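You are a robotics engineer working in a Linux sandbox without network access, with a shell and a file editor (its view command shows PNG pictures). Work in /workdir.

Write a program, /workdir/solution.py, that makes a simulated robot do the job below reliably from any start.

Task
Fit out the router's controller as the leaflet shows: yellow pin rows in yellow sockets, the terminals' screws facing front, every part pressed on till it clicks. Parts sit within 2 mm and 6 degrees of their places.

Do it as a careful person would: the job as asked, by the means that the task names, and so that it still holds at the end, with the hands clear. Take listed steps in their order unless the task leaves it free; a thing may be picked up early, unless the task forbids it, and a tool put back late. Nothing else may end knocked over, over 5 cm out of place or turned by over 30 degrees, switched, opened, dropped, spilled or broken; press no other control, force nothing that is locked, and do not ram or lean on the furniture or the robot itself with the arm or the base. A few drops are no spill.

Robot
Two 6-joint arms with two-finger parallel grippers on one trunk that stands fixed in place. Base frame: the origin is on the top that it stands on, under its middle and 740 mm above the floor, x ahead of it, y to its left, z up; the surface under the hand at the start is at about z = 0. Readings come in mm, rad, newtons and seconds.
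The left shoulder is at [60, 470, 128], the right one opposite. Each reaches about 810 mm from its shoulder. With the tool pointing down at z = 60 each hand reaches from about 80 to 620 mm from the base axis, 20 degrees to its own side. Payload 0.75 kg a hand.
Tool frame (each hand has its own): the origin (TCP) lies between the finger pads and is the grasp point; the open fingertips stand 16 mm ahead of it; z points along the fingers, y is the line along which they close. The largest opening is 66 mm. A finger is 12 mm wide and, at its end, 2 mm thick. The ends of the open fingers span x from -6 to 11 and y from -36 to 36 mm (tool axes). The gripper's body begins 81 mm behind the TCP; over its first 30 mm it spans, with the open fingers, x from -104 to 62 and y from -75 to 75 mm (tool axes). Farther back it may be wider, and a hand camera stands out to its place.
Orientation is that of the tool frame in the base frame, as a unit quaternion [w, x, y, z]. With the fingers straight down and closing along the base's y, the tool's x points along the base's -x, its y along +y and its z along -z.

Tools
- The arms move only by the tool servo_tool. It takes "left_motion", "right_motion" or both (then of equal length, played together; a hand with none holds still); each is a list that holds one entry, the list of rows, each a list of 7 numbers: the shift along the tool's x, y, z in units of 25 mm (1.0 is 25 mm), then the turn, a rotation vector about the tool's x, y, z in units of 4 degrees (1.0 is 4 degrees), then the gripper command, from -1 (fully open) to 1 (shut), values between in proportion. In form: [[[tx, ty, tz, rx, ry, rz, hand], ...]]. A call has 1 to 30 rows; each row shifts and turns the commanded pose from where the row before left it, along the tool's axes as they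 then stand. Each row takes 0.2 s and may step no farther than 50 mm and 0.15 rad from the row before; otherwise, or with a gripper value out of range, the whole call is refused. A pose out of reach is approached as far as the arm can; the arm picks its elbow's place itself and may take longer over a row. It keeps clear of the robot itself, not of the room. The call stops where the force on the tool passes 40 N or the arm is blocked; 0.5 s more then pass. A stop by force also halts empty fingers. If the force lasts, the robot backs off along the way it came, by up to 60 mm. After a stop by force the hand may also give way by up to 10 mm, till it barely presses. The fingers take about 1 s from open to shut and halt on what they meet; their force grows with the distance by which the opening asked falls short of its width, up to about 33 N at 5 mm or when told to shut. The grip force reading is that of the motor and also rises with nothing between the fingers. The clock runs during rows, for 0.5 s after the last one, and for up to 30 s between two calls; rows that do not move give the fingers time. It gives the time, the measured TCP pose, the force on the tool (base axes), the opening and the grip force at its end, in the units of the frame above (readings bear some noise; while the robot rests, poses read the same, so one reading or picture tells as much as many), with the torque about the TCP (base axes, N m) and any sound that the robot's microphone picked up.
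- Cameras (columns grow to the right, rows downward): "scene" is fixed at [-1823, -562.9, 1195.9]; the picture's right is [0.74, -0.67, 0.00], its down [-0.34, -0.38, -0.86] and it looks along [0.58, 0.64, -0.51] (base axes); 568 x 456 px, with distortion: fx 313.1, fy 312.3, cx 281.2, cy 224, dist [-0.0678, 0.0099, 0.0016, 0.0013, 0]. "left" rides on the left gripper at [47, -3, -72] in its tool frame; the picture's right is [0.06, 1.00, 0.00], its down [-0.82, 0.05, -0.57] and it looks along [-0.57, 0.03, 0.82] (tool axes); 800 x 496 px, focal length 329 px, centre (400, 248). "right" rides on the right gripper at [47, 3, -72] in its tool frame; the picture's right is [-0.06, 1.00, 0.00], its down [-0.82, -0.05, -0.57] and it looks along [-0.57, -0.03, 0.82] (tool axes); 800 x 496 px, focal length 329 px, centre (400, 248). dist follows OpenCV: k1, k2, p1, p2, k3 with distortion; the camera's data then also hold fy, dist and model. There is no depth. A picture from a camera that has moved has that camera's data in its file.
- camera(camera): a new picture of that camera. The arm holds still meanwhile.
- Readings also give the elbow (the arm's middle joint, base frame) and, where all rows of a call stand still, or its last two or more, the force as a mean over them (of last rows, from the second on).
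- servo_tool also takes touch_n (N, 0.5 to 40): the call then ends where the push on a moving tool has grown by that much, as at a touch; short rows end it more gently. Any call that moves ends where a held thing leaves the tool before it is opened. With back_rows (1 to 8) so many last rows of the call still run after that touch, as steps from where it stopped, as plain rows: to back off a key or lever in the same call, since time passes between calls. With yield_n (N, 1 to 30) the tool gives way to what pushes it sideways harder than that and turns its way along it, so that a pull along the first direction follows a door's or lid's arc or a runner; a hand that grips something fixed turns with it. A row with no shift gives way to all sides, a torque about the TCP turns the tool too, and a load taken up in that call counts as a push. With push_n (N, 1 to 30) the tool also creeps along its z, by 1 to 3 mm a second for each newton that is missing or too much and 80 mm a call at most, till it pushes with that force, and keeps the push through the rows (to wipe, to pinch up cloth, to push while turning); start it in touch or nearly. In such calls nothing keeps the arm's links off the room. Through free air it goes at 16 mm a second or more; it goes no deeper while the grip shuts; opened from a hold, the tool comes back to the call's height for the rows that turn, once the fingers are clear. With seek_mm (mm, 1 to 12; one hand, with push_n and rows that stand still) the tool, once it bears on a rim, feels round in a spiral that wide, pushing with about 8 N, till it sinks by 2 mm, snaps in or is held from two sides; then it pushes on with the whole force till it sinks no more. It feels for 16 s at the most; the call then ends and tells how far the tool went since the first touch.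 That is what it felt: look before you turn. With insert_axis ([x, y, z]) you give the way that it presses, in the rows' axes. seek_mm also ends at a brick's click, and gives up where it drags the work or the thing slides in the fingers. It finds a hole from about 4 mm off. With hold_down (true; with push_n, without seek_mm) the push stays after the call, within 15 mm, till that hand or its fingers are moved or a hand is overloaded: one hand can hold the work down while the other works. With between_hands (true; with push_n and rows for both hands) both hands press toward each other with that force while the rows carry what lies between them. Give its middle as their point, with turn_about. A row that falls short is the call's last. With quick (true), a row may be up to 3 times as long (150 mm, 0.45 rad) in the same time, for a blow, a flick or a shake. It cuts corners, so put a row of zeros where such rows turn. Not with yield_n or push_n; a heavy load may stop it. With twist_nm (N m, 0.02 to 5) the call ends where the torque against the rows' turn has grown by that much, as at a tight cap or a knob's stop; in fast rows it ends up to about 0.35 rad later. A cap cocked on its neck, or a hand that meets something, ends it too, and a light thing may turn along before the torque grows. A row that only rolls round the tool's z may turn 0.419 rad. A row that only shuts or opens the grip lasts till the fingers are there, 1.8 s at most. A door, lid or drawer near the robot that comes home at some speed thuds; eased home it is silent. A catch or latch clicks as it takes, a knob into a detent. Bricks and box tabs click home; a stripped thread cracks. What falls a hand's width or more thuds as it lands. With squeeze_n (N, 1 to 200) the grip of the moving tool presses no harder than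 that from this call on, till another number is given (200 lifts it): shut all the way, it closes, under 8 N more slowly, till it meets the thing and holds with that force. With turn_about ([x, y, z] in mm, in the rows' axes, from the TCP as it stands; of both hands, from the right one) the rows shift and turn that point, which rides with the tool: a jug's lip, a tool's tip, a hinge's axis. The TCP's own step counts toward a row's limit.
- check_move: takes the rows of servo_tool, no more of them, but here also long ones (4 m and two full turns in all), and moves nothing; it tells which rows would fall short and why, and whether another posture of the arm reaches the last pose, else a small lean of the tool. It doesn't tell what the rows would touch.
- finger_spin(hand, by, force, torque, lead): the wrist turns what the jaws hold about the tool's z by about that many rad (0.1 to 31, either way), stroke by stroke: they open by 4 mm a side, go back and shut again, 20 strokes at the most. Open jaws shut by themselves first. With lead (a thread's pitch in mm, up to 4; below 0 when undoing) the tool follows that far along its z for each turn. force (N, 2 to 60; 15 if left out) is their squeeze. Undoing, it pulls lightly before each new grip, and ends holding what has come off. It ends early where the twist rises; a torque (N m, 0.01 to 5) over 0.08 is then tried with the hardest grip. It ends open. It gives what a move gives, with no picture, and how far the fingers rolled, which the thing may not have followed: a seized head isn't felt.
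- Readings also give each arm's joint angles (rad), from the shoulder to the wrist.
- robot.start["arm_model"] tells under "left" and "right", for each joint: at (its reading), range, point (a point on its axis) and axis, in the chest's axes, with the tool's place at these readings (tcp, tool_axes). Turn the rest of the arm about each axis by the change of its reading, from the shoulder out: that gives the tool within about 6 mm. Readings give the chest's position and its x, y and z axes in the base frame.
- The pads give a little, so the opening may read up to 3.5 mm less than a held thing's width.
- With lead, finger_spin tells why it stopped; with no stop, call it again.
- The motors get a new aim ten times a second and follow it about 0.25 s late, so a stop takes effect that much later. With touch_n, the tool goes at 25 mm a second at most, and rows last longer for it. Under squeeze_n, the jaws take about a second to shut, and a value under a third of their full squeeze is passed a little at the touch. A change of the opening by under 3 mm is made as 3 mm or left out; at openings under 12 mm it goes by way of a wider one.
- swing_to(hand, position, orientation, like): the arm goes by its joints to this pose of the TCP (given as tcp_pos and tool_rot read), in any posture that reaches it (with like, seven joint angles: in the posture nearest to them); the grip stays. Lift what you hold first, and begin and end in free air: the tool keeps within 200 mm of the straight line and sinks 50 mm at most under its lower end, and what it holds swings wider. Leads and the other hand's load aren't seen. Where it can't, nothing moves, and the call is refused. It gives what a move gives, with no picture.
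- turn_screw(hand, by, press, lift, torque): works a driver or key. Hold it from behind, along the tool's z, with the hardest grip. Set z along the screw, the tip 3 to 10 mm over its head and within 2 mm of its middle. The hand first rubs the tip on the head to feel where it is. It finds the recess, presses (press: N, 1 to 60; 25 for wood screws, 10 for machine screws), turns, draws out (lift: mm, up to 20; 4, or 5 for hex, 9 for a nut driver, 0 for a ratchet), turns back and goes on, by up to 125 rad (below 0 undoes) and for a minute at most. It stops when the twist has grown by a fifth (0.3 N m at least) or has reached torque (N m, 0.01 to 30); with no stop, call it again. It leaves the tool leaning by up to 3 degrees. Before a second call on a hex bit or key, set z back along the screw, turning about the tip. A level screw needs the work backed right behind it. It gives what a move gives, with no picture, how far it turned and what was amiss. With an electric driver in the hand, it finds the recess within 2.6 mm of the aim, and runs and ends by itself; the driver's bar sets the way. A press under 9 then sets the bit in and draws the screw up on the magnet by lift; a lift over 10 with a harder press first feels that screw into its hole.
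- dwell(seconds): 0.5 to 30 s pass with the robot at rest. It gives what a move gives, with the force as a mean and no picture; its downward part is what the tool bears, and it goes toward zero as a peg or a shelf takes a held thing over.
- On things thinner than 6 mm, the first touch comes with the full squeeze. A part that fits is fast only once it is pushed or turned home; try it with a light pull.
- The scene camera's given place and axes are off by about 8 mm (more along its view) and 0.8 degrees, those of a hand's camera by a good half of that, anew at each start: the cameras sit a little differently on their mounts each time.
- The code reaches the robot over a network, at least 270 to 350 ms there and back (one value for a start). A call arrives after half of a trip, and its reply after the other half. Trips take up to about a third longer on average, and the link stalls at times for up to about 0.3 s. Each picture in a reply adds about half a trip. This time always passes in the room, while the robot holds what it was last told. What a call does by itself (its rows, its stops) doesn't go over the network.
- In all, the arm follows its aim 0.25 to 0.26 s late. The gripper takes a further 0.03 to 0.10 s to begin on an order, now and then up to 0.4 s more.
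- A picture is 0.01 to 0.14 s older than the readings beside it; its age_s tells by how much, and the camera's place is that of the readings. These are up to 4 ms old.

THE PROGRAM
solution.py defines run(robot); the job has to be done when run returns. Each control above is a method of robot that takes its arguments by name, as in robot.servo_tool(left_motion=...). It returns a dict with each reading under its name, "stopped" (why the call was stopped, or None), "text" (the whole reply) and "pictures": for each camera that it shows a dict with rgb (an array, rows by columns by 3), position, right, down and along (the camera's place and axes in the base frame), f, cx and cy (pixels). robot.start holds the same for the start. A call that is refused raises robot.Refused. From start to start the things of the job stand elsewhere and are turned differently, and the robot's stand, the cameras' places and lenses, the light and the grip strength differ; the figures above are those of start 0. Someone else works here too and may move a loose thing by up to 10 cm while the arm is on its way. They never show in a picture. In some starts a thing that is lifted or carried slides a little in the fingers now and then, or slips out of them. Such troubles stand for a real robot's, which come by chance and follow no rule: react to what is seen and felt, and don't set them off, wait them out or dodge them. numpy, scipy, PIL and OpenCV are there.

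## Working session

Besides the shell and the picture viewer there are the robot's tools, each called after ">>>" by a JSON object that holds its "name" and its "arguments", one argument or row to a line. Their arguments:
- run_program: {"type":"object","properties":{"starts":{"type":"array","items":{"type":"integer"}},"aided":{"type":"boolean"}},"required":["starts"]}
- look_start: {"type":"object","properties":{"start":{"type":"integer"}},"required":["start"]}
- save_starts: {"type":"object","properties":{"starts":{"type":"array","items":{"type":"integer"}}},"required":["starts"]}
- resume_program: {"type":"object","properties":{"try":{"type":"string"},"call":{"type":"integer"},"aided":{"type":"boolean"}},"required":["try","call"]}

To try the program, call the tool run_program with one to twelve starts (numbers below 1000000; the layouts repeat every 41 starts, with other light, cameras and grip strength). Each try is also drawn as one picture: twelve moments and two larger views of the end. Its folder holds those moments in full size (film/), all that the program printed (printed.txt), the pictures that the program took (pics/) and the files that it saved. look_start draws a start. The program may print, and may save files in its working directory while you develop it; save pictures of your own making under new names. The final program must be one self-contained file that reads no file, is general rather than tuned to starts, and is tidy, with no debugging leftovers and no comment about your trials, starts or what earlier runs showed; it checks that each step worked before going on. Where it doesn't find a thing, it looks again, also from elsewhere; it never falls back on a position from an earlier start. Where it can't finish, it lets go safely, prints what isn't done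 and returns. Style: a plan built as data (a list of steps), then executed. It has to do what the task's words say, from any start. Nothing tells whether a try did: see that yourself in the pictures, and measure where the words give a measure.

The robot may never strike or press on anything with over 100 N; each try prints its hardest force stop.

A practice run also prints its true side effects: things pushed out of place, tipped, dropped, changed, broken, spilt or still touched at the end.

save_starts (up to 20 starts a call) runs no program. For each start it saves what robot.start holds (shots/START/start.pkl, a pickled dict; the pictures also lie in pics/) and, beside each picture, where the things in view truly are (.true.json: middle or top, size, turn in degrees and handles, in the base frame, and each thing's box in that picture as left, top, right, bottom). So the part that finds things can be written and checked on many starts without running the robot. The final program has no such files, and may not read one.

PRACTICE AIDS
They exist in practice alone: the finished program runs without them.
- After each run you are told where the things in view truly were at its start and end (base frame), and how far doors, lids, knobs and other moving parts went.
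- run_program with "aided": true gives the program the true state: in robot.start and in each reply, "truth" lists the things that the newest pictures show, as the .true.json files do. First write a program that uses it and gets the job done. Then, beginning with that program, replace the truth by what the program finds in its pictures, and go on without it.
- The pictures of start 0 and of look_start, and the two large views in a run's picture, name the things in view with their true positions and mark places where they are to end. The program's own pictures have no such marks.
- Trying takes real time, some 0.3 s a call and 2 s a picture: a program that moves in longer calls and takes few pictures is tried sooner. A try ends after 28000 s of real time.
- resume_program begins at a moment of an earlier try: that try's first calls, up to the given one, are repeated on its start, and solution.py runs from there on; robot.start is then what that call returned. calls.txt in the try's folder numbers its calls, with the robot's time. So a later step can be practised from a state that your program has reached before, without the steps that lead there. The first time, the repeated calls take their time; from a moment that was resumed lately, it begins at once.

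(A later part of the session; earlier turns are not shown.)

```bash
cd /workdir/dev; ls; ls src; wc -l src/*; ls ../runs | tail -20
```

```text
arm0.py
base0.py
bmodel.py
board1.pkl
board2.pkl
cal1.pkl
cal7.pkl
dv.py
e1.py
e2.py
e3.py
e4.py
e5.py
e6.py
e7.py
e8.py
e9.py
geo.py
kin.py
lv.py
mk.sh
ov.py
pm2.py
pmodel.py
pp.pkl
rec.py
sm.py
src
src_v1
src_v2
sub.py
t1.py
t10.py
t11.py
t12.py
t13.py
t14.py
t15.py
t16.py
t17.py
t18.py
t19.py
t2.py
t20.py
t21.py
t22.py
t23.py
t24.py
t25.py
t26.py
t27.py
t28.py
t29.py
t3.py
t30.py
t31.py
t4.py
t40.py
t41.py
t42.py
t43.py
t44.py
t45.py
t46.py
t47.py
t48.py
t49.py
t5.py
t50.py
t51.py
t6.py
t60.py
t61.py
t62.py
t63.py
t7.py
t8.py
t9.py
tr.py
v.py
a_geo.py
b_shapes.py
c_vision.py
d_models.py
e_find.py
f_search.py
g_calibration.py
h_scene.py
i_arm.py
j_planner.py
k_cell.py
l_job.py
x_run.py
   131 src/a_geo.py
   225 src/b_shapes.py
   163 src/c_vision.py
   146 src/d_models.py
    69 src/e_find.py
    92 src/f_search.py
    77 src/g_calibration.py
   207 src/h_scene.py
   152 src/i_arm.py
   349 src/j_planner.py
   184 src/k_cell.py
   226 src/l_job.py
    13 src/x_run.py
  2034 total
012_start0
012_start3
013_start0
013_start2
013_start3
013_start4
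013_start5
013_start6
014_start1
014_start3
015_start0
015_start3
015_start5
016_start0
016_start3
016_start5
017_start3
018_start0
018_start3
018_start5
```

```bash
cd /workdir/dev; export OMP_NUM_THREADS=1 OPENBLAS_NUM_THREADS=1; cat sm.py; python3 sm.py 018 | cut -c1-220 | head -150
```

```text
# sm.py run [from to] : compact log
import sys,re,glob
f=glob.glob(f'/workdir/runs/{sys.argv[1]}*/printed.txt')
for p in sorted(f):
    L=[l.rstrip() for l in open(p) if l.strip()]
    if len(f)>1: print('==',p.split('/')[-2])
    short=lambda l:l.replace(' trust ',' t').replace(' share ',' s').replace(', ',',').replace(' covered False','').replace(' covered True','').replace('miss miss','miss').replace('gauge miss','gauge').replace(' side ',' ').replace('motor terminal','motor').replace('power terminal','power').replace(' moved ',' ').replace('.0,',',').replace('.0]',']')
    if len(sys.argv)>3:
        a,b=int(sys.argv[2]),int(sys.argv[3]);n=0
        for l in L:
            m=re.match(r'(\d+) ',l);n=int(m[1]) if m else n
            if a<=n<=b and not (' board edges' in l and float(l.split()[3])>.6 and len(sys.argv)==4): print(short(l)[:200])
        continue
    out='';g=0;F=''
    for l in L:
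        w=l.split()
        if w[0].isdigit():
            if w[1]=='PICK': out+=f"\n{w[0]} {w[2][:6]}{l.split(' at ')[1].split(' tilt')[0].replace('.0','').replace(' ','')}/{float(l.split(' tilt ')[1].split()[0]):.0f} {l.split(' side ')[1][0]}"
            elif w[1] in('PASS','PUT','TAMP','SEAT'): out+=f' {w[0]}{w[1].lower()}';g=0
            elif w[1]=='gauge': g+=1
            elif w[1]=='search': out+=' ?'
            elif w[1]=='pressed': F=w[3]
            elif w[1]=='SEATED': out+=f" g{g} F{F} {'ok' if w[3]=='True' else 'NOCLICK'} m{float(w[5]):.1f} h{float(w[7]):.1f}";F=''
        elif w[0]!='Fitted:': out+=' !'+l.replace('Trying again: ','').replace('the ','')[:300 if 'File' in l or 'Error' in l else 60]
    print(out.strip())
== 018_start0
28 driver[346,293,14]/177 l 38pass !driver is not as expected. 46pass 68seat g5 F23 ok m0.7 h-0.3
88 driver[302,192,19]/102 l 96pass 110seat g4 F30 ok m0.2 h0.2
128 driver[214,148,18]/99 l 136pass 150seat g4 F23 ok m0.9 h-0.2
168 module[84,329,7]/3 l 177seat g4 F23 ok m0.4 h1.4
194 relay[76,201,9]/90 l 202pass 231seat g8 F23 ok m2.2 h2.1
263 fuse[329,-62,3]/88 r 272pass 288seat 315tamp g1 F23 ok m2.4 h5.3
332 motor[178,278,17]/90 l 340pass 356seat g4 F23 ok m0.9 h0.9
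372 motor[243,232,17]/90 l 380pass 395seat 443tamp g1 F23 ok m1.4 h3.7
459 motor[277,130,23]/1 l 467seat g4 F23 ok m0.4 h0.5
487 power[156,85,14]/112 l 497pass 511seat g4 F23 ok m0.5 h0.9
528 cover[247,-287,7]/0 r 536seat !board is not where it was. 550seat g4 F23 ok m0.3 h0.3
565 fan[90,-313,11]/1 r 573seat g4 F30 ok m1.7 h1.0
590 knob[52,-142,8]/4 r 599seat g4 F35 ok m0.4 h0.2 !calls 616 real 1110 cpu 142
== 018_start3
28 driver[439,282,12]/177 l 37pass 55seat g4 F23 ok m0.6 h-0.5
72 driver[164,77,13]/180 l 82pass 99seat g5 F30 ok m0.7 h-1.0
120 driver[192,42,12]/177 l 129pass 144seat g4 F23 ok m0.7 h0.2
161 module[348,266,19]/1 l 169seat 187tamp g1 F23 ok m1.3 h2.8
203 relay[421,312,10]/90 l 214pass 240seat g4 F30 ok m1.3 h0.7
258 fuse[321,355,3]/86 l 266pass 280seat g5 F35 ok m1.0 h0.7
303 motor[257,246,23]/1 l 311seat g4 F23 ok m0.8 h1.5
329 motor[271,199,23]/1 l 337seat g4 F23 ok m0.6 h1.4
353 motor[313,209,23]/1 l 361seat g6 F23 ok m1.1 h1.8
388 power[221,177,22]/0 l 396seat g4 F23 ok m0.8 h1.1
413 cover[189,-281,7]/0 r 421seat g4 F30 ok m0.1 h0.4 !fan is not where it was.
442 fan[330,-183,12]/0 r 450seat g4 F23 ok m0.6 h-0.8
466 knob[324,-377,9]/3 r 474seat g4 F30 ok m0.1 h-0.6 !calls 489 real 862 cpu 100
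== 018_start5
28 driver[165,72,12]/177 l 36pass 52seat g5 F23 ok m0.4 h-0.1
72 driver[232,-172,10]/178 l 82pass 99seat g4 F30 ok m0.7 h-0.3
117 driver[371,154,19]/99 l 125pass 142seat g4 F30 ok m0.3 h-0.5
160 module[439,-104,8]/2 r 168seat g4 F30 ok m1.7 h3.6
187 relay[233,-3,9]/90 l 198pass 214seat g7 F30 ok m1.2 h1.0
241 fuse[316,-276,2]/86 r 250pass 264seat !fuse is not in hand as expected. 280put
288 fuse[169,6,13]/91 l !fuse is not as expected.
297 fuse[168,5,9]/91 l !fuse is not as expected.
304 fuse[169,7,13]/91 l !fuse is not in hand as expected. !While backing off, fuse is not in hand as expected. 314pass 329seat g6 F35 ok m0.1 h0.6
350 motor[308,95,23]/1 l 360seat g9 F15 ok m0.3 h1.0
393 motor[284,161,22]/0 l 401seat g4 F30 ok m0.1 h0.8
419 motor[277,111,23]/1 r 431seat 454tamp g1 F23 ok m0.8 h2.8
468 power[272,12,8]/100 l 477pass 491seat g4 F23 ok m0.2 h0.6
507 cover[283,-407,7]/0 r 515seat !board is not where it was. 521seat !board is not where it was. 525put
532 cover[89,-208,5]/0 r 540seat !board is not where it was. 546seat !board is not where it was. 551put
557 cover[88,-210,5]/0 r 565seat g5 F30 ok m0.4 h0.3
585 fan[410,-243,12]/0 r 593seat g4 F30 ok m2.4 h0.7
613 knob[467,-393,10]/4 r 621seat g5 F30 ok m0.3 h0.4 !calls 640 real 1109 cpu 137
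```

```bash
cd /workdir; ls runs/018_start0 runs/018_start0/film; ls start0 start0/pics; cat dev/src/d_models.py
```

```text
runs/018_start0:
calls.txt
film
film.png
log.pkl
pics
printed.txt
snaps.pkl
solution.py

runs/018_start0/film:
00_0s.png
01_49s.png
02_128s.png
03_165s.png
04_236s.png
05_341s.png
06_471s.png
07_662s.png
08_910s.png
09_1063s.png
10_1247s.png
11_1392s.png
start0:
pics

start0/pics:
000_left.json
000_left.png
000_right.json
000_right.png
000_scene.json
000_scene.png


# ---------------------------------------------------------------- the kit (board frame: x away from the robot, y left)

def board_pieces():
    pieces = [box('board', 0, 0, 123.9, 189.9, 4.4, 10), box('teal', 0, 0, 133.5, 199.4, 0, 4.4),
              box('teal', 0, 0, 59.3, 228, 0, 2.5), box('black', -5, -41, 6.3, 21.1, 10, 18.1),
              box('metal', -5, -74, 11.8, 11.8, 10, 21.5), disc('metal', -5, -74, 4.45, 21.5, 44.9),
              disc('metal', -5, -74, 3, 44.9, 57.6)]
    for y in (46, 0, -46):
        pieces += [box('yellow', 34, y + 6.35, 23, 4.1, 10, 18.1), box('black', 34, y - 6.35, 23, 4.1, 10, 18.1),
                   disc('metal', 34, y, 2.85, 10, 15.9)]
    for side, colour in ((-1, 'yellow'), (1, 'black')):
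        pieces += [box(colour, -5 + side * 7.62, 8, 4.1, 40.8, 10, 18.1),
                   box('black', -5, 66 + side * 7.62, 15.3, 4.1, 10, 18.1)]
        for x in (-21, 53):
            pieces += [disc('gold', x, side * 91, 3.9, 10, 41.2), disc('gold', x, side * 91, 2.1, 41.2, 47.1)]
    for y, long, colour in ((68, 24.35, 'green'), (24, 24.35, 'green'), (-20, 24.35, 'green'), (-66, 18.35, 'orange')):
        pieces.append(box(colour, -55.2, y, 1.8, long, 10, 18.6))
        for side in (-1, 1):
            pieces += [box(colour, -50, y + side * (long / 2 - .9), 12.2, 1.8, 10, 18.6),
                       box(colour, -44.8, y + side * (long / 4 + 1.03), 1.8, long / 2 - 2.06, 10, 18.6)]
    return pieces


def pin_rows(along, spacing, length, top, colours):
    """Two headers with their pins, running along x or y."""
    pieces = []
    for side, colour in zip((1, -1), colours):
        for material, long, wide, z in ((colour, length, 2.55, (6.1, top)), ('pins', length - 1.7, .8, (0, 6.1))):
            pieces.append(box(material, 0, side * spacing, long, wide, *z) if along == 'x'
                          else box(material, side * spacing, 0, wide, long, *z))
    return pieces


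def driver_pieces():
    return (pin_rows('x', 6.35, 20.1, 8.6, ('yellow', 'black'))
            + [box('purple', 0, 0, 20.25, 15.3, 8.6, 10.17), box('yellow', 0, 7.1, 20.1, 1.1, 10.17, 10.5),
               box('metal', 0, 0, 14.2, 11.1, 10.17, 13.2), box('black', 0, 0, 13, 10.9, 13.2, 13.3)]
            + [box('metal', i * 3.23, 0, 1.28, 11.1, 13.2, 21.96) for i in range(-2, 3)]
            + [box('black', i * 3.21, 0, 1.34, 10.9, 13.2, 21.85) for i in range(-2, 3)])


def module_pieces():
    return (pin_rows('y', 7.62, 38.1, 8.8, ('black', 'yellow'))
            + [box('red', 0, 0, 17.9, 44.2, 8.8, 10.27), box('yellow', -8.1, 0, 1.8, 38.1, 10.27, 10.95),
               box('metal', 0, -4.4, 13.1, 23.2, 10.27, 15.9), box('metal', 0, 18.1, 7.35, 8, 10.27, 14.4)])


def relay_pieces():
    return pin_rows('x', 7.62, 12.6, 9.3, ('black', 'black')) + [box('blue', 0, 0, 15.5, 19.6, 9.3, 23.95)]


def fuse_pieces():
    return ([box('yellow', 0, 0, 3.3, 19, 6.6, 16.85), box('yellow', 0, 0, 4.7, 18.9, 16.85, 19)]
            + [box('metal', 0, side * 4.6, .5, 5.3, 0, 6.6) for side in (-1, 1)])


def terminal_pieces(colour, length, screws):
    pieces = [box(colour, 0, 0, 11.85, length, 8.25, 21.85), box(colour, 0, 0, 7.6, length - 2.85, 0, 8.25),
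              box(colour, 2.7, 0, 5.4, 2.3, 0, 8.25)]
    for y in screws:
        pieces += [box('black', 0, y, 4.2, 3.2, 21.8, 21.9), box('screw', -5.95, y, .3, 2.7, 13.8, 16.5)]
    return pieces


def cover_pieces():
    pieces = [box('cream', 0, 0, 87.9, 195.9, 0, 3), disc('hole', 0, 0, 16.9, 2.9, 3.05),
              disc('hole', -21, -74, 5.1, 2.9, 3.05)]
    for side in (-1, 1):
        pieces += [box('cream', side * 21.9, 0, 2.8, 46.6, 3, 14.9), box('cream', 0, side * 21.9, 46.6, 2.8, 3, 14.9)]
        pieces += [disc('hole', x, side * 91, 2.25, 2.9, 3.05) for x in (-37, 37)]
    return pieces


class Kind:
    """One sort of part: its shape, the boxes it may be gripped on (with a cost for each axis) and the boxes it fills.

    It is spotted by a patch of its colours of at least the given area (mm2); vivid is how well its colours
    stand out at best. twins are the turns about its upright axis after which it fits its place as well.
    """

    def __init__(self, name, pieces, colours, area, vivid, pads, hull, twins=(0,), stands=False):
        self.name, self.colours, self.area, self.vivid, self.stands = name, colours, area, vivid, stands
        self.shape = Shape(pieces, max(1.2, np.max([piece[5:] for piece in pieces]) / 33))
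        self.pads = [(axis, block(*extents), cost) for extents, costs in pads for axis, cost in costs.items()]
        self.hull = np.array([block(*extents) for extents in hull])
        self.twins = [pose(rz(a)) for a in twins]
        self.foot = self.hull[self.hull[..., 2] < .1]


def slab(length, width, bottom, top, y=0.):
    return (-length / 2, length / 2), (y - width / 2, y + width / 2), (bottom, top)


def terminal(name, colour, length, screws):
    body = slab(12, length, 8.2, 22)
    return Kind(name, terminal_pieces(colour, length, screws), (colour,), 70, .7, [(body, EITHER)],
                [body, slab(10.8, length - 2.85, 0, 8.2)])


EITHER, ACROSS_X = {0: 0, 1: 0}, {0: 0}
HEATSINK, DRIVER_PCB = slab(14.2, 11.1, 10.2, 22), slab(20.3, 15.3, 6.1, 10.2)
CAN, MODULE_PCB = slab(13.1, 23.2, 10.3, 16, -4.4), slab(18, 44.3, 6.1, 10.3)
RELAY_BODY, FUSE_BODY, COLLAR = slab(15.6, 19.7, 9.2, 24), slab(4.7, 19, 6.6, 19), slab(46.6, 46.6, 3, 15)
FAN_BODY, KNOB_BODY = slab(40, 40, 0, 28), slab(20, 20, 0, 18)
KINDS = {kind.name: kind for kind in [
    Kind('module', module_pieces(), ('red',), 60, .4, [(CAN, ACROSS_X), (MODULE_PCB, ACROSS_X), (slab(18, 44.3, 8.8, 10.3), {1: 0})],
         [CAN, MODULE_PCB, slab(7.4, 8, 10.3, 14.4, 18.1), slab(16, 36.4, 0, 6.1)]),
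    Kind('knob', [disc('red', 0, 0, 10, 0, 17.8)], ('red',), 100, .7, [(KNOB_BODY, ACROSS_X)], [KNOB_BODY], range(0, 360, 30), True),
    Kind('relay', relay_pieces(), ('blue',), 90, .6, [(RELAY_BODY, EITHER)], [RELAY_BODY, slab(12.6, 17.8, 0, 9.2)], (0, 180)),
    terminal('motor terminal', 'green', 22.7, (-7.58, -2.53, 2.53, 7.58)),
    terminal('power terminal', 'orange', 16.9, (-3.53, 3.53)),
    Kind('fuse', fuse_pieces(), ('yellow',), 90, .6, [(FUSE_BODY, EITHER)], [FUSE_BODY, slab(1, 14.5, 0, 6.6)], (0, 180)),
    Kind('driver', driver_pieces(), ('purple', 'yellow', 'gold'), 25, .3, [(HEATSINK, {0: 1.2, 1: 0}), (DRIVER_PCB, EITHER)],
         [HEATSINK, DRIVER_PCB, slab(18.6, 13.5, 0, 6.1)]),
    Kind('fan', [box('black', 0, 0, 39.7, 39.7, 0, 27.7), disc('cream', 0, 0, 7.7, 27.6, 27.8)], ('black',), 500, .4,
         [(FAN_BODY, EITHER)], [FAN_BODY], (0, 90, 180, 270), True),
    Kind('cover', cover_pieces(), ('cream',), 3000, .45, [(COLLAR, EITHER)], [COLLAR, slab(88, 196, 0, 3)], stands=True),
]}

BOARD = Shape(board_pieces(), 2.)
MAT = Shape([box('mat', 0, 0, 170, 190, 0, 10), box('black', 0, -63, 7, 22, 10, 17)], 4.)
SHEET = Shape([box('cream', 0, 0, 1, 420, 0, 297)], 8.)
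SHEET_LEAN = pose(ry(27))


class Seat:
    """Where a part's origin is on the board when it is pressed home, and how far above that it first touches."""

    def __init__(self, kind, x, y, z, entry):
        self.kind, self.T, self.entry = KINDS[kind], shift(x, y, z), entry


PLAN = [
    ('stepper drivers', [Seat('driver', 34, y, 12, 6.5) for y in (46, 0, -46)]),
    ('processor module', [Seat('module', -5, 8, 12, 6.5)]),
    ('relay', [Seat('relay', -5, 66, 12, 6.5)]),
    ('fuse', [Seat('fuse', -5, -41, 11.5, 7)]),
    ('motor terminals', [Seat('motor terminal', -50, y, 10.3, 8.5) for y in (68, 24, -20)]),
    ('power terminal', [Seat('power terminal', -50, -66, 10.3, 8.5)]),
    ('cover', [Seat('cover', 16, 0, 41.2, 6)]),
    ('fan', [Seat('fan', 16, 0, 44.2, 12)]),
    ('speed knob', [Seat('knob', -5, -74, 46, 12)]),
]
SEATS = [seat for _, seats in PLAN for seat in seats]
```

```bash
cd /workdir/dev; cat src/l_job.py src/x_run.py e9.py mk.sh
```

```text
# ---------------------------------------------------------------- handling the parts

PROBES = np.array([(0, 0), (0, 0), (0, .9), (0, -.9), (.9, 0), (-.9, 0)])
FORCES = (15, 23, 30, 35, 45)


class Fitter(Cell):
    """Picks parts up, passes them from hand to hand and presses them into their seats."""

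    def steer(self, arm, part, approach, backs, span, others=lambda: NOTHING):
        """Bring a hand to a pose on a part, looking at the part before each stretch of the way."""
        for back in backs:
            shot = self.look(arm, masking=False)
            seen = self.scene.follow(part, shot, spread(span / 4, span / 3), span, others())
            DEBUG('close_in', shot, kind=part.kind, seen=seen, before=part.T)
            if seen.trust < .3 or gap(seen.T, part.T)[1] > 15:
                raise Trouble(f'the {part.kind.name} is not as expected')
            part.T, span = seen.T, 5
            arm.slide(part.T @ approach @ shift(z=-back))

    def take(self, arm, part, option):
        goal, width = part.T @ option.approach, option.grasp.width
        for _ in range(3):
            if (np.abs(apply(inv(goal), arm.tool[:3, 3])) < [1.3, 1.5, 1.]).all():
                break
            arm.slide(goal, free=False)
        miss = unstep(inv(goal) @ arm.tool)
        arm.grip(0)
        DEBUG('gripped', None, opening=arm.opening, width=width, miss=miss[:3])
        if not max(width - 4.5, .6) < arm.opening < width + 2.5:
            raise Trouble(f'the grip on the {part.kind.name} is not right')
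        arm.part, arm.hold = part, inv(option.grasp.T @ step(miss * [1, 0, 1, 0, 1, 0]))

    def release(self, arm, opening, back=HOVER):
        arm.part = None
        arm.grip(opening)
        arm.slide(arm.tool @ shift(z=-back))

    def pick(self, part, option):
        arm = self.arms[option.side]
        DEBUG('PICK', None, kind=part.kind, side=arm.side, cost=option.cost, at=part.centre.round(), tilt=np.degrees(np.arccos(part.T[2, 2])), width=option.grasp.width, opening=option.opening, lean=np.degrees(np.arccos(-(part.T @ option.approach)[2, 2])))
        arm.width = option.opening
        self.travel(arm, part.T @ option.approach @ shift(z=-HOVER))
        self.steer(arm, part, option.approach, (15, 0), 10)
        self.take(arm, part, option)
        part.found_at = part.T
        arm.slide(shift(z=HOVER) @ arm.tool)
        self.inspect(arm, fresh=True)

    def hand_over(self, giver, option, opening):
        taker, part = self.other(giver), giver.part
        DEBUG('PASS', None, kind=part.kind, side=taker.side, cost=option.cost, width=option.grasp.width, opening=opening)
        self.travel(giver, self.planner.meeting(giver, taker, option.grasp))
        self.inspect(giver)
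        taker.width = opening
        self.travel(taker, part.T @ option.approach @ shift(z=-STAND_OFF), False)
        fingers = apply(inv(giver.hold), finger_outline(giver.opening + 2))
        self.steer(taker, part, option.approach, (32, 15, 0), 24, lambda: apply(part.T, fingers))
        self.take(taker, part, option)
        self.release(giver, giver.opening + 10, STAND_OFF)
        self.park(giver)
        self.inspect(taker, fresh=True)

    def put_down(self, arm):
        part = arm.part
        place, option = self.planner.depot(arm, arm.grasp)
        DEBUG('PUT', None, kind=part.kind, side=arm.side, place=f6(place))
        self.travel(arm, shift(z=HOVER) @ place @ inv(arm.hold))
        arm.slide(shift(z=-1) @ place @ inv(arm.hold), free=False)
        part.T, part.trust = place, .7
        self.release(arm, option.opening)

    def push(self, arm, point, clicks):
        """Press harder and harder till something clicks, then let up."""
        try:
            for force in FORCES:
                if arm.clicks == clicks:
                    arm.press(force, point, 1)
                    DEBUG('pressed', None, force=force, clicks=arm.clicks - clicks, z=arm.tool[2, 3])
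            arm.press(0, point)
        except Trouble:
            pass
        return arm.clicks > clicks

    def insert(self, arm, option):
        """Set the held part on its socket and press it in: the board's pose as last seen, and whether it clicked."""
        part, seat, clicks = arm.part, option.seat, arm.clicks
        board, place, drift = self.scene.fixture('board'), seat.T @ option.twin, np.zeros(2)

        def goal(height, aside):
            if not self.planner.option(arm.side, self.scene.fixture('board') @ place, arm.grasp, self.planner.room(), 3):
                raise Trouble(f'the {part.kind.name} has slid in the fingers')
            return board @ shift(*aside, seat.entry + height) @ place @ inv(arm.hold)

        self.travel(arm, goal(22, drift))
        board = self.gauge(arm, part, option, board)[0]
        for probe in PROBES:
            arm.slide(goal(7, probe + drift))
            board = self.gauge(arm, part, option, board)[0]
            for allowed in (.7, .8, .9, 1.1, 1.4, 1.8):
                arm.slide(goal(2.5, probe + drift))
                arm.slide(goal(-2.5, probe + drift), free=False)
                miss = self.gauge(arm, part, option, board)[1]
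                if norm(miss[:, :2] - probe).max() < allowed or miss[:, 2].max() < seat.entry - 2.5 or arm.clicks > clicks:
                    break
                drift -= .5 * np.clip(miss[:, :2].mean(0) - probe, -1.5, 1.5)
            else:
                break
            if self.push(arm, apply(part.T, part.kind.shape.middle * UP), clicks):
                return board, True
            miss = self.gauge(arm, part, option, board)[1]
            if miss[:, 2].max() < seat.entry - 2.5 and norm(miss[:, :2].mean(0)) < 1.5:
                return board, False
        raise Trouble(f'the {part.kind.name} does not go in')

    def tamp(self, part):
        """Press a part that stands in its socket home with the fingertips; tells whether it clicked."""
        option = self.planner.tamping(part)
        arm = self.arms[option.side]
        DEBUG('TAMP', None, kind=part.kind, side=arm.side, cost=option.cost)
        arm.width = option.grasp.width
        self.travel(arm, part.T @ option.approach @ shift(z=-HOVER))
        self.steer(arm, part, option.approach, (15, 6), 6)
        clicks = arm.clicks
        arm.slide(shift(z=-2) @ part.T @ option.approach, free=False)
        clicked = self.push(arm, apply(arm.tool, FINGERTIP), clicks)
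        self.release(arm, arm.width + 20)
        return arm, clicked

    def seat(self, arm, option):
        part, seat = arm.part, option.seat
        DEBUG('SEAT', None, kind=part.kind, side=arm.side, cost=option.cost, y=seat.T[1, 3], opening=option.opening, tool=f6(option.twin @ inv(arm.hold)))
        board, clicked = self.insert(arm, option)
        part.T = board @ seat.T @ option.twin @ shift(z=0 if clicked else 2)
        self.release(arm, option.opening)
        if not clicked:
            arm, clicked = self.tamp(part)
            board = self.scene.fixture('board')
        miss = self.gauge(arm, part, option, board)[1]
        aside, height = norm(miss[:, :2]).max(), miss[:, 2].max()
        DEBUG('SEATED', None, clicked=clicked, miss=aside, height=miss[:, 2].mean(), trust=part.trust)
        if aside > (4 if clicked else 1.5) or height > (6 if clicked else 1.2):
            raise Trouble(f'the {part.kind.name} is not home')
        part.seat, part.T = seat, self.scene.fixture('board') @ seat.T @ option.twin

    def fetch(self, seats):
        """Pick up a part for these seats, or else what is in the way."""
        part, boxed_in = self.planner.blocker(seats) or self.find(seats[0].kind), []
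        while part:
            self.examine(part)
            option = self.planner.from_table(part, part.T, self.scene.open_seats(part.kind))[1]
            part.failures += 1
            if option:
                part.tried.append((option.side, option.grasp.T))
                part.passes = 0
                return self.pick(part, option)
            boxed_in.append(part)
            near = [other for other in self.scene.loose() if other not in boxed_in and norm(other.centre - part.centre) < 60]
            part = min(near, key=lambda other: norm(other.centre - boxed_in[-1].centre), default=None)
        raise Trouble(f'there is no way to take hold of the {boxed_in[0].kind.name}')

    def advance(self, seats):
        """Take the next step toward filling one of these seats."""
        arm = next((arm for arm in self.arms.values() if arm.part), None)
        if arm is None:
            return self.fetch(seats)
        part, planner = arm.part, self.planner
        part.passes += 1
        if part.kind is not seats[0].kind or part.passes > 4 or planner.blocker(seats, part):
            return self.put_down(arm)
        direct = planner.seating(arm.side, arm.grasp, seats, planner.room(), 1.5)
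        if not part.kind.stands and part.passes < 4 and (direct is None or direct.cost > 4 + part.passes):
            cost, _, option, opening = planner.best_pair([Option(0, arm.side, arm.grasp, 0)],
                                                         planner.seatings(OTHER[arm.side], part, seats))
            if option and (direct is None or cost + 3 < direct.cost):
                part.tried.append((option.side, option.grasp.T))
                return self.hand_over(arm, option, opening)
        if direct is None:
            return self.put_down(arm)
        part.passes += 1
        return self.seat(arm, direct)

    def recover(self):
        """After a mishap: find out what the hands hold, and back them off from whatever they are near."""
        for arm in sorted(self.arms.values(), key=lambda arm: bool(arm.part)):
            part = arm.part
            try:
                if part:
                    arm.grip(0)
                    part.T = arm.tool @ arm.hold
                    if arm.opening < 1:
                        print(f'The {part.kind.name} has slipped out of the fingers.')
                        arm.part, part.T = None, shift(z=self.scene.ground(part.centre) + 8 - part.centre[2]) @ part.T
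                if not arm.part and arm.width == 0:
                    arm.grip(arm.opening + 10)
                if Solids(arm.bodies(arm.q)).clearance(self.planner.room(arm=arm)) < 12:
                    arm.slide(shift(z=25) @ arm.tool if arm.part else arm.tool @ shift(z=-HOVER))
                if arm.part:
                    self.inspect(arm)
            except Trouble as trouble:
                print(f'While backing off, {trouble}.')

    def carry_out(self, kind):
        """Fill all seats of one kind of part; tells whether that worked."""
        for _ in range(25 * len(self.scene.open_seats(kind))):
            try:
                self.advance(self.scene.open_seats(kind))
            except Trouble as trouble:
                print(f'Trying again: {trouble}.')
                self.recover()
            if not self.scene.open_seats(kind):
                self.scene.parts = [part for part in self.scene.parts if part not in self.scene.loose(kind)]
                return True
        return False

    def withdraw(self):
        """Lay down whatever is still held and take both hands away."""
        for arm in list(self.arms.values()) * 2:
            try:
                if arm.part:
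                    self.put_down(arm)
                self.park(arm)
            except Trouble:
                self.recover()


def run(robot):
    fitter, steps = Fitter(robot), list(PLAN)
    try:
        fitter.survey()
        while steps and fitter.carry_out(steps[0][1][0].kind):
            print(f'Fitted: {steps.pop(0)[0]}.')
    except Trouble as trouble:
        print(f'Giving up: {trouble}.')
    fitter.withdraw()
    if steps:
        print('Not done: ' + ', '.join(name for name, _ in steps) + '.')
import os,sys,traceback
def run(robot):
    robot=Rec(robot)
    if os.environ.get('X') or 'RESUME' in globals():
        COUNTER[0]=RESUME[1];fitter=restore(robot,pickle.load(open(f'/workdir/runs/{RESUME[0]}/snaps.pkl','rb'))[RESUME[1]])
    else: fitter=Fitter(robot)
    CELL.append(fitter);steps=list(PLAN);t0=time.time()
    try:
        try:
            if 'RESUME' in globals(): fitter.recover();steps=[s for s in steps if fitter.scene.open_seats(s[1][0].kind)]
            else: fitter.survey()
            while steps and fitter.carry_out(steps[0][1][0].kind):
                print(f'Fitted: {steps.pop(0)[0]}.')
        except Trouble as trouble:
            print(f'Giving up: {trouble}.')
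        fitter.withdraw()
        if steps: print('Not done: ' + ', '.join(name for name, _ in steps) + '.')
    except BaseException: print('CRASH',traceback.format_exc())
    finally: save();print('calls',COUNTER[0],'real',round(time.time()-t0),'cpu',round(time.process_time()));print('\n'*3+' '*1500)
#!/bin/bash
# mk.sh experiment.py : sources + recorder + experiment
cd /workdir/dev; cat src/[a-w]_*.py rec.py "$@" > ../solution.py; python3 -m py_compile ../solution.py && wc -l ../solution.py; rm -rf ../__pycache__
```

```bash
cd /workdir/dev; cat src/k_cell.py src/h_scene.py
```

```text
# ---------------------------------------------------------------- looking and moving

SURVEY = [(430, 280, 280, 0, 0), (300, 250, 280, 0, 0), (170, 250, 280, 0, -8), (220, 300, 260, -150, 0), (260, 170, 250, -80, 0)]
SEARCH = [np.array([x, y, 0.]) for x in (70, 260, 460) for y in (-380, -190, 0, 190, 380)]
ASSEMBLY = Shape(board_pieces() + [(*p[:2], p[2] + 16, p[3], p[4] + 41.2, *p[5:]) for p in cover_pieces()], 2.5)


def along(T, covariance):
    """A covariance given in a frame's own axes, in the outer ones."""
    B = np.kron(np.eye(2), T[:3, :3])
    return B @ covariance @ B.T


class Cell:
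    """The robot at its table: gets its hands to places and finds things."""

    def __init__(self, robot):
        self.scene = Scene()
        self.arms = {side: Arm(robot, side, self.scene.calibration) for side in SHOULDER}
        self.planner = Planner(self.scene, self.arms)
        self.searched = []

    def other(self, arm):
        return self.arms[OTHER[arm.side]]

    def look(self, arm, masking=True):
        shot, other = arm.shoot(), self.other(arm)
        shot.develop(self.scene.greys[arm.side])
        self.scene.place(shot, other.bodies(other.q) if masking else NOTHING)
        return shot

    def park(self, arm):
        if gap(arm.tool, home(arm.side))[0] > 25:
            self.travel(arm, home(arm.side), False)

    def travel(self, arm, goal, make_way=True):
        """Take an arm through free air to a tool pose or to joint readings."""
        q = goal if goal.ndim == 1 else self.scene.calibration.joints(arm.side, goal)
        if q is None:
            raise Trouble(f'the {arm.side} arm does not reach')
        if make_way:
            self.park(self.other(arm))
        if not arm.sure:
            arm.settle()
        for via in self.planner.route(arm, q):
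            arm.sweep(via)

    def survey(self):
        """Look the table over with both hands, calibrate the arms and find the parts."""
        scene, shots = self.scene, []
        for arm in sorted(self.arms.values(), key=lambda arm: -abs(arm.tool[1, 3])):
            self.travel(arm, shift(z=15) @ home(arm.side), False)
        for side, arm in self.arms.items():
            sign, own = np.sign(SHOULDER[side][1]), []
            for x, y, z, yaw, tilt in SURVEY:
                self.travel(arm, inverse(side, pose(rz(sign * yaw) @ ry(-tilt) @ DOWN, (x, sign * y, z))))
                own.append(arm.shoot())
                DEBUG('survey', own[-1])
            self.park(arm)
            scene.greys[side] = table_grey([shot.rgb for shot in own])
            for shot in own:
                shot.develop(scene.greys[side])
            scene.mounts[side] = fit_fingers(np.max([shot.image for shot in own], 0), arm.mount, arm.opening)[0]
            shots += own
        scene.calibrate(shots)
        if scene.fixture('board') is None:
            raise Trouble('the board is not in sight')
        scene.find_leaflet(shots)
        for shot in shots:
            scene.notice(shot)
        DEBUG('surveyed', None, scene=scene)

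    def find(self, kind):
        """The likeliest loose part of a kind; if none is known, the table is searched, from where one was last missed."""
        missed = [part.centre * [1, 1, 0] for part in self.scene.mistaken if part.kind is kind][-1:]
        for _ in range(2 * len(SEARCH)):
            if self.scene.loose(kind):
                return min(self.scene.loose(kind), key=lambda part: part.failures - part.trust)

            def lines(point):
                return [line for other, place, line in self.searched if other is kind and norm(place - point) < 40]

            point = min(missed + SEARCH, key=lambda point: (len(lines(point)), norm(point - (missed or [[260, 0, 0]])[0])))
            self.searched.append((kind, point, UP))
            try:
                arm, q, line = self.planner.view(point, 250, lines(point))
            except Trouble:
                continue
            self.searched[-1] = kind, point, line
            arm.width = WIDEST
            self.travel(arm, q)
            shot = self.look(arm)
            self.scene.notice(shot, .25)
            DEBUG('search', shot, scene=self.scene)
        raise Trouble(f'no {kind.name} is to be found')

    def examine(self, part):
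        """Look closely at a part, from other sides if need be, till its pose is certain."""
        scene, kind, lines, keyed = self.scene, part.kind, [], 'terminal' in part.kind.name
        part.trust = part.facing = 0.
        for _ in range(4):
            arm, q, line = self.planner.view(part.centre, 235 if kind.name == 'cover' else 150, lines, part)
            lines.append(line)
            arm.width = WIDEST
            self.travel(arm, q)
            shot = self.look(arm)
            seen = scene.locate(kind, shot, part.centre, part.T, 4)
            DEBUG('examine', shot, kind=kind, seen=seen, before=part.T)
            if seen.trust > max(part.trust - .1, .4):
                if keyed and gap(seen.T @ pose(rz(180)), part.T)[1] < 20:
                    seen.T = seen.T @ pose(rz(180))
                part.facing *= gap(seen.T, part.T)[1] < 20
                part.update(seen)
                if keyed:
                    part.face(shot)
                    DEBUG('facing', None, facing=part.facing)
            if part.trust > .62 and (part.facing > 1 or not keyed):
                break
            if part.trust == 0 and seen.trust < .1 * len(lines):
                break
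        if part.trust == 0:
            scene.parts.remove(part)
            scene.mistaken.append(part)
        for neighbour in scene.loose():
            if neighbour is not part and norm(neighbour.centre - part.centre) < 75 and neighbour.distance > 200:
                seen = scene.locate(neighbour.kind, shot, neighbour.centre, neighbour.T)
                if seen.trust > .45:
                    neighbour.update(seen)
        scene.notice(shot, .42)
        if part not in scene.parts:
            raise Trouble(f'the {kind.name} is not where it was')

    def inspect(self, arm, shot=None, others=NOTHING, fresh=False):
        """Measure how a freshly taken part sits in the fingers; later, change that only if it has clearly slid or swung."""
        part, shot = arm.part, shot or self.look(arm)
        part.T, points = shot.tool @ arm.hold, part.kind.hull.reshape(-1, 3)
        firm = along(shot.tool, spread([.6, .4, .6], [1, 1.5, 1]) if fresh else spread(.03, .1))
        seen = Sighting(part.kind, shot, part.T, firm, None, others, 4)
        loose = along(shot.tool, spread([1, .4, 1], [1, 5, 1])) + spread([0, 0, 2], 0)
        slid = self.scene.follow(part, shot, loose, 5, others)
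        if slid.trust < .4:
            swings = [rot(np.radians(a) * shot.tool[:3, 1]) for a in range(-90, 91, 6)]
            swung = self.scene.follow(part, shot, loose, 14, others, swings)
            slid = swung if swung.trust > slid.trust + .15 else slid
        moved = norm(shot.pixels(apply(slid.T, points)) - shot.pixels(apply(seen.T, points))).max()
        gain = slid.score / max(seen.score, 1)
        if moved > 2 and slid.score > seen.score + .12 * abs(seen.score):
            seen, fresh = slid, True
        DEBUG('inspect', shot, kind=part.kind, seen=seen, before=part.T, px=moved, gain=gain)
        if seen.trust < .15:
            raise Trouble(f'the {part.kind.name} is not in the hand as expected')
        if fresh:
            part.T, arm.hold = seen.T, inv(shot.tool) @ seen.T

    def gauge(self, arm, part, option, board):
        """From one picture: the board's pose, and how far the part's lower corners are from their places on it."""
        scene, shot = self.scene, self.look(arm)
        if arm.part:
            part.T = shot.tool @ arm.hold
        rest = [other for other in scene.parts if other is not part]
        covers = [other for other in rest if other.seat and other.kind.name == 'cover']
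        hulls = np.concatenate([other.hull for other in scene.parts if other not in covers])
        before = board
        board, _, edges = shot.fit(ASSEMBLY if covers else BOARD, board, spread(3, 1), (10, 7, 5, 3, 2, 2), hulls)
        DEBUG('board', shot, T=board, before=before, edges=edges, covered=bool(covers))
        if edges < .35:
            raise Trouble('the board is not where it was')
        fixed = board @ inv(scene.fixture('board'))
        others = np.concatenate([apply(board, BOARD_HULL)] + [apply(fixed, other.hull) for other in rest if other.seat])
        alike = [apply(fixed, other.hull) for other in rest if set(other.kind.colours) & set(part.kind.colours)]
        shot.plain[scene.board_mask(shot, part.kind, board) | shot.covered(np.concatenate([NOTHING] + alike), 3)] = .08
        if arm.part:
            self.inspect(arm, shot, others)
        else:
            part.T = board @ inv(before) @ part.T
            seen = scene.follow(part, shot, spread(1.5, 3), 5, others)
            DEBUG('check', shot, kind=part.kind, seen=seen, before=part.T)
            part.update(seen)
        feet = apply(option.twin, part.kind.foot)
        miss = apply(inv(board @ option.seat.T) @ part.T, part.kind.foot) - feet
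        DEBUG('gauge', None, miss=miss.mean(0), worst=norm(miss[:, :2]).max(), tilt=np.ptp(miss[:, 2]))
        return board, miss


# ---------------------------------------------------------------- what lies on the table

PLATES = {'board': (BOARD, 'board', (124, 190), 10, range(-12, 13, 4)),
          'mat': (MAT, 'mat', (170, 190), 10, range(-12, 13, 4)),
          'cover': (KINDS['cover'].shape, 'cream', (88, 196), 3, range(0, 180, 5))}
BOARD_HULL = np.concatenate([BOARD.corners[:-20], [block(*slab(12.2, 24.4, 10, 18.6, y)) + [-50, 0, 0] for y in (68, 24, -20, -66)]])
LEAFLET_HULL = np.array([[[x, y, z] for z, xs in ((0, (0, 193)), (266, (134, 140))) for x in xs for y in (-211, 211)]], float)


class Part:
    def __init__(self, kind, sighting=None):
        self.kind, self.seat, self.facing = kind, None, 0.
        self.failures, self.passes, self.tried = 0, 0, []
        self.T = self.found_at = self.distance = self.trust = None
        if sighting:
            self.update(sighting)

    def update(self, sighting):
        self.T, self.distance, self.trust = sighting.T, sighting.distance, sighting.trust

    def face(self, shot):
        """Weigh up on which side a terminal's screws show, and turn its pose round if they are on the other."""
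        shape, turned = self.kind.shape, self.T @ pose(rz(180))
        pixels, colours, area = patch(shape, self.T, shot)
        bare = SUITS[MATERIAL[self.kind.colours[0]], colours]
        for sign, T in ((1, self.T), (-1, turned)):
            screws = (painted(shape, T, shot, pixels) == MATERIAL['screw']) & (colours >= 0)
            self.facing += sign * area * (.7 - bare[screws]).sum() / 20
        if self.facing < 0:
            self.T, self.facing = turned, -self.facing

    def doubt(self, side, grasp):
        """What speaks against a grasp because much the same one has been tried on this part before."""
        return 1.5 * sum(side == other and gap(T, grasp.T)[1] < 20 for other, T in self.tried)

    @property
    def centre(self):
        return apply(self.T, self.kind.shape.middle)

    @property
    def hull(self):
        return apply(self.T, self.kind.hull)


class Scene:
    """The fixtures and the parts, as the pictures have shown them."""

    def __init__(self):
        self.calibration = Calibration()
        self.mounts, self.greys, self.parts, self.mistaken = {}, {}, [], []
        self.leaflet = None

    def fixture(self, name):
        return self.calibration.mark(name) if name in self.calibration.marks else None

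    def obstacles(self, *without):
        bodies = [apply(T, hull) for T, hull in ((self.fixture('board'), BOARD_HULL), (self.fixture('mat'), MAT.corners),
                                                 (self.leaflet, LEAFLET_HULL)) if T is not None]
        return np.concatenate([NOTHING] + bodies + [part.hull for part in self.parts if part not in without])

    def ground(self, point):
        for name, half in (('board', (62, 95)), ('mat', (85, 95))):
            T = self.fixture(name)
            if T is not None and (np.abs(apply(inv(T), point)[:2]) < half).all():
                return 10.
        return 0.

    def place(self, shot, others=NOTHING):
        shot.place(self.calibration.tool(shot.side, shot.q), self.mounts[shot.side], others)

    def sight(self, name, shot, T, covariance, reaches):
        """Fit a flat thing to a picture and, if it is borne out, let it improve the calibration."""
        shape = PLATES[name][0]
        others = np.concatenate([NOTHING] + [part.hull for part in self.parts if part.kind.shape is not shape])
        fits = [shot.fit(shape, T @ pose(rz(a)), covariance, reaches, others) for a in ((0, 180) if name == 'cover' else (0,))]
        T, covariance, edges = max(fits, key=lambda found: found[2])
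        if edges < .5 or np.trace(covariance[:3, :3]) > 2:
            return None
        self.calibration.note(name, shape, shot, T, covariance)
        return T

    def calibrate(self, shots):
        """Find board, mat and cover in the pictures and fit the arms' errors to them."""
        self.calibration.sightings.clear()
        for shot in shots:
            self.place(shot)
            for name, (_, colour, size, height, turns) in PLATES.items():
                T, score = find_plate([shot], SUITS[MATERIAL[colour]], size, height, turns)
                if score > (.55 if name == 'cover' else .3):
                    self.sight(name, shot, T, spread(15, 3), (12, 12, 9, 7, 5, 3, 2, 2))
        for _ in range(2):
            self.calibration.solve(6)
            self.calibration.sightings.clear()
            for shot in shots:
                self.place(shot)
                for name in list(self.calibration.marks):
                    self.sight(name, shot, self.fixture(name), spread(8, 2), (9, 6, 4, 3, 2, 2))
        self.calibration.solve(4)
        for shot in shots:
            self.place(shot)

    def find_leaflet(self, shots):
        """The leaflet's foot looks like the wall's, so the best line at each distance is tried and the outline decides."""
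        paper = np.maximum(SUITS[MATERIAL['cream']], 1 - GROUND)
        found = []
        for near in np.arange(self.fixture('board')[0, 3] + 70, 640, 45):
            T, score = find_plate(shots, paper, (36, 420), 0, range(-24, 25, 2), near, near + 45)
            T = T @ shift(-18) @ SHEET_LEAN
            for reach in (9, 6, 4):
                for shot in shots:
                    T = shot.fit(SHEET, T, spread([3, 3, .1], [.03, .03, .8]), (reach,))[0]
            edges = [shot.fit(SHEET, T, spread(4, 1), (8, 5, 3, 2))[2] for shot in shots]
            found.append((np.mean(np.sort(edges)[-3:]) + .3 * score, T @ inv(SHEET_LEAN)))
        self.leaflet = max(found, key=lambda pair: pair[0])[1]

    def rest(self, kind, T, shot):
        """Slide a pose along the line of sight till the part lies on what is under it, and level it if it nearly is."""
        middle = kind.shape.middle
        if kind.stands or norm(lean(T)) < .25:
            T = nudge(T, np.r_[0, 0, 0, lean(T)], apply(T, middle))
        ray = apply(T, middle) - shot.camera[:3, 3]
        lowest = apply(T, kind.hull)[..., 2].min()
        raised, low = (shift(*(ray * (height - lowest) / min(ray[2], -20))) @ T for height in (10, 0))
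        return raised if self.ground(apply(raised, middle)) else low

    def locate(self, kind, shot, centre, former=None, effort=1):
        """Search a picture for a part's pose near a point; with more effort, also around the runners-up."""
        shape, found = kind.shape, []

        def weigh(starts):
            for T in starts:
                seen = Sighting(kind, shot, self.rest(kind, T, shot), spread(3, 2 if kind.stands else 7), T)
                seen.score *= 1 - .15 * np.clip((np.degrees(norm(lean(seen.T))) - 12) / 8, 0, 1) - .04 * (seen.T[2, 2] < -.9)
                found.append(seen)
            return max(found, key=lambda seen: seen.score)

        starts = [] if former is None else [former]
        if kind.stands:
            best = weigh(starts + sweep(shape, shot, centre, STANDING, 16, 24 if kind.name == 'cover' else 12, 5))
            return weigh([best.T, best.T @ pose(rz(180))])
        best = weigh(starts + sweep(shape, shot, centre, FLAT, 14, 12, 6) + sweep(shape, shot, centre, LEANING, 14, 12, 1 + 2 * effort))
        tried = []
        for _ in range(effort):
            fresh = [seen for seen in found if all(gap(seen.T, T)[1] > 12 for T in tried)]
            if not fresh or (tried and best.trust > .7):
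                break
            tried.append(max(fresh, key=lambda seen: seen.score).T)
            best = weigh(sweep(shape, shot, apply(tried[-1], shape.middle), NEARBY @ tried[-1][:3, :3], 4, 17, 3))
        return best

    def spots(self, kind, shot, masked):
        """Where patches of a part's colours lie that nothing known accounts for."""
        mask = np.isin(LIKELIEST[shot.index], [MATERIAL[colour] for colour in kind.colours]) & ~masked
        count, labels = cv2.connectedComponents(cv2.dilate(mask.astype(np.uint8), np.ones((5, 5), np.uint8)))
        areas, us, vs = (np.bincount(labels[mask], weights, count) for weights in (None, columns, rows))
        found = []
        for i in np.flatnonzero(areas > 12):
            pixel = np.array([us[i], vs[i]]) / areas[i]
            point = shot.ground(pixel, self.ground(shot.ground(pixel, 20)) + (14 if kind.stands else 9))
            far = norm(point - shot.camera[:3, 3])
            size = areas[i] * (far / FOCAL) ** 2
            if kind.area < size < 5 * kind.shape.radius ** 2 and -40 < point[0] < 660 and abs(point[1]) < 500 and far < 520:
                found.append(point)
        return found

    def board_mask(self, shot, kind, board):
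        """The pixels where the board itself has a part's colours."""
        alike = {'black': list(COLOURS), 'green': ['teal'], 'red': ['orange']}.get(kind.colours[0], [])
        alike += ['gold', 'yellow', 'orange'] * bool({'yellow', 'orange'} & set(kind.colours)) + list(kind.colours)
        pieces = np.isin(BOARD.material[:-1], [MATERIAL[m] for m in alike])
        pieces &= (BOARD.half[:, 0] < 25) | (kind.colours[0] == 'black')
        return shot.covered(apply(board, BOARD.corners[pieces]), 4)

    def loose(self, kind=None):
        return [part for part in self.parts if not part.seat and kind in (None, part.kind)]

    def open_seats(self, kind):
        return [seat for seat in SEATS if seat.kind is kind and all(part.seat is not seat for part in self.parts)]

    def notice(self, shot, least=.15):
        """Add the parts that a picture shows for the first time, or better than before."""
        fixed = shot.covered(np.concatenate([apply(self.leaflet, LEAFLET_HULL), STAND]), 3) | (shot.hidden > 0)
        for kind in filter(self.open_seats, KINDS.values()):
            known = shot.covered([body for part in self.parts if part.trust > .65 or part.seat for body in part.hull], 4)
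            complete = sum(part.trust > .65 for part in self.loose(kind)) >= len(self.open_seats(kind))
            for point in self.spots(kind, shot, fixed | known | self.board_mask(shot, kind, self.fixture('board'))):
                part = Part(kind, self.locate(kind, shot, point))
                doubtful = complete or any(other.kind is kind and norm(other.centre - part.centre) < 15 for other in self.mistaken)
                rivals = [other for other in self.parts if norm(other.centre - part.centre) < 13 + 7 * (other.kind is kind)]
                if part.trust > max([.55 if doubtful else least] + [2 if other.seat else other.trust for other in rivals]):
                    self.parts = [other for other in self.parts if other not in rivals] + [part]
        for kind in KINDS.values():
            ranked, wanted = sorted(self.loose(kind), key=lambda part: -part.trust), len(self.open_seats(kind))
            spare = ranked[wanted + any(part.trust < .6 for part in ranked[:wanted]):]
            self.parts = [part for part in self.parts if part not in spare or (wanted and part.trust > .55)]

    def follow(self, part, shot, covariance, span, others=NOTHING, turns=(EYE,)):
        """A fresh sighting of a part that is near where it was thought to be, perhaps after one of some turns."""
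        shape, cells = part.kind.shape, 26 if part.kind.name == 'cover' else 17
        found = [Sighting(part.kind, shot, part.T, covariance, None, others)]
        for T in sweep(shape, shot, part.centre, [R @ part.T[:3, :3] for R in turns], span, cells, min(len(turns), 3)):
            prior = part.T if len(turns) == 1 else T
            found.append(Sighting(part.kind, shot, prior, covariance, T, apply(shift(*apply(T, shape.middle) - part.centre), others)))
        return max(found, key=lambda seen: seen.score)
```

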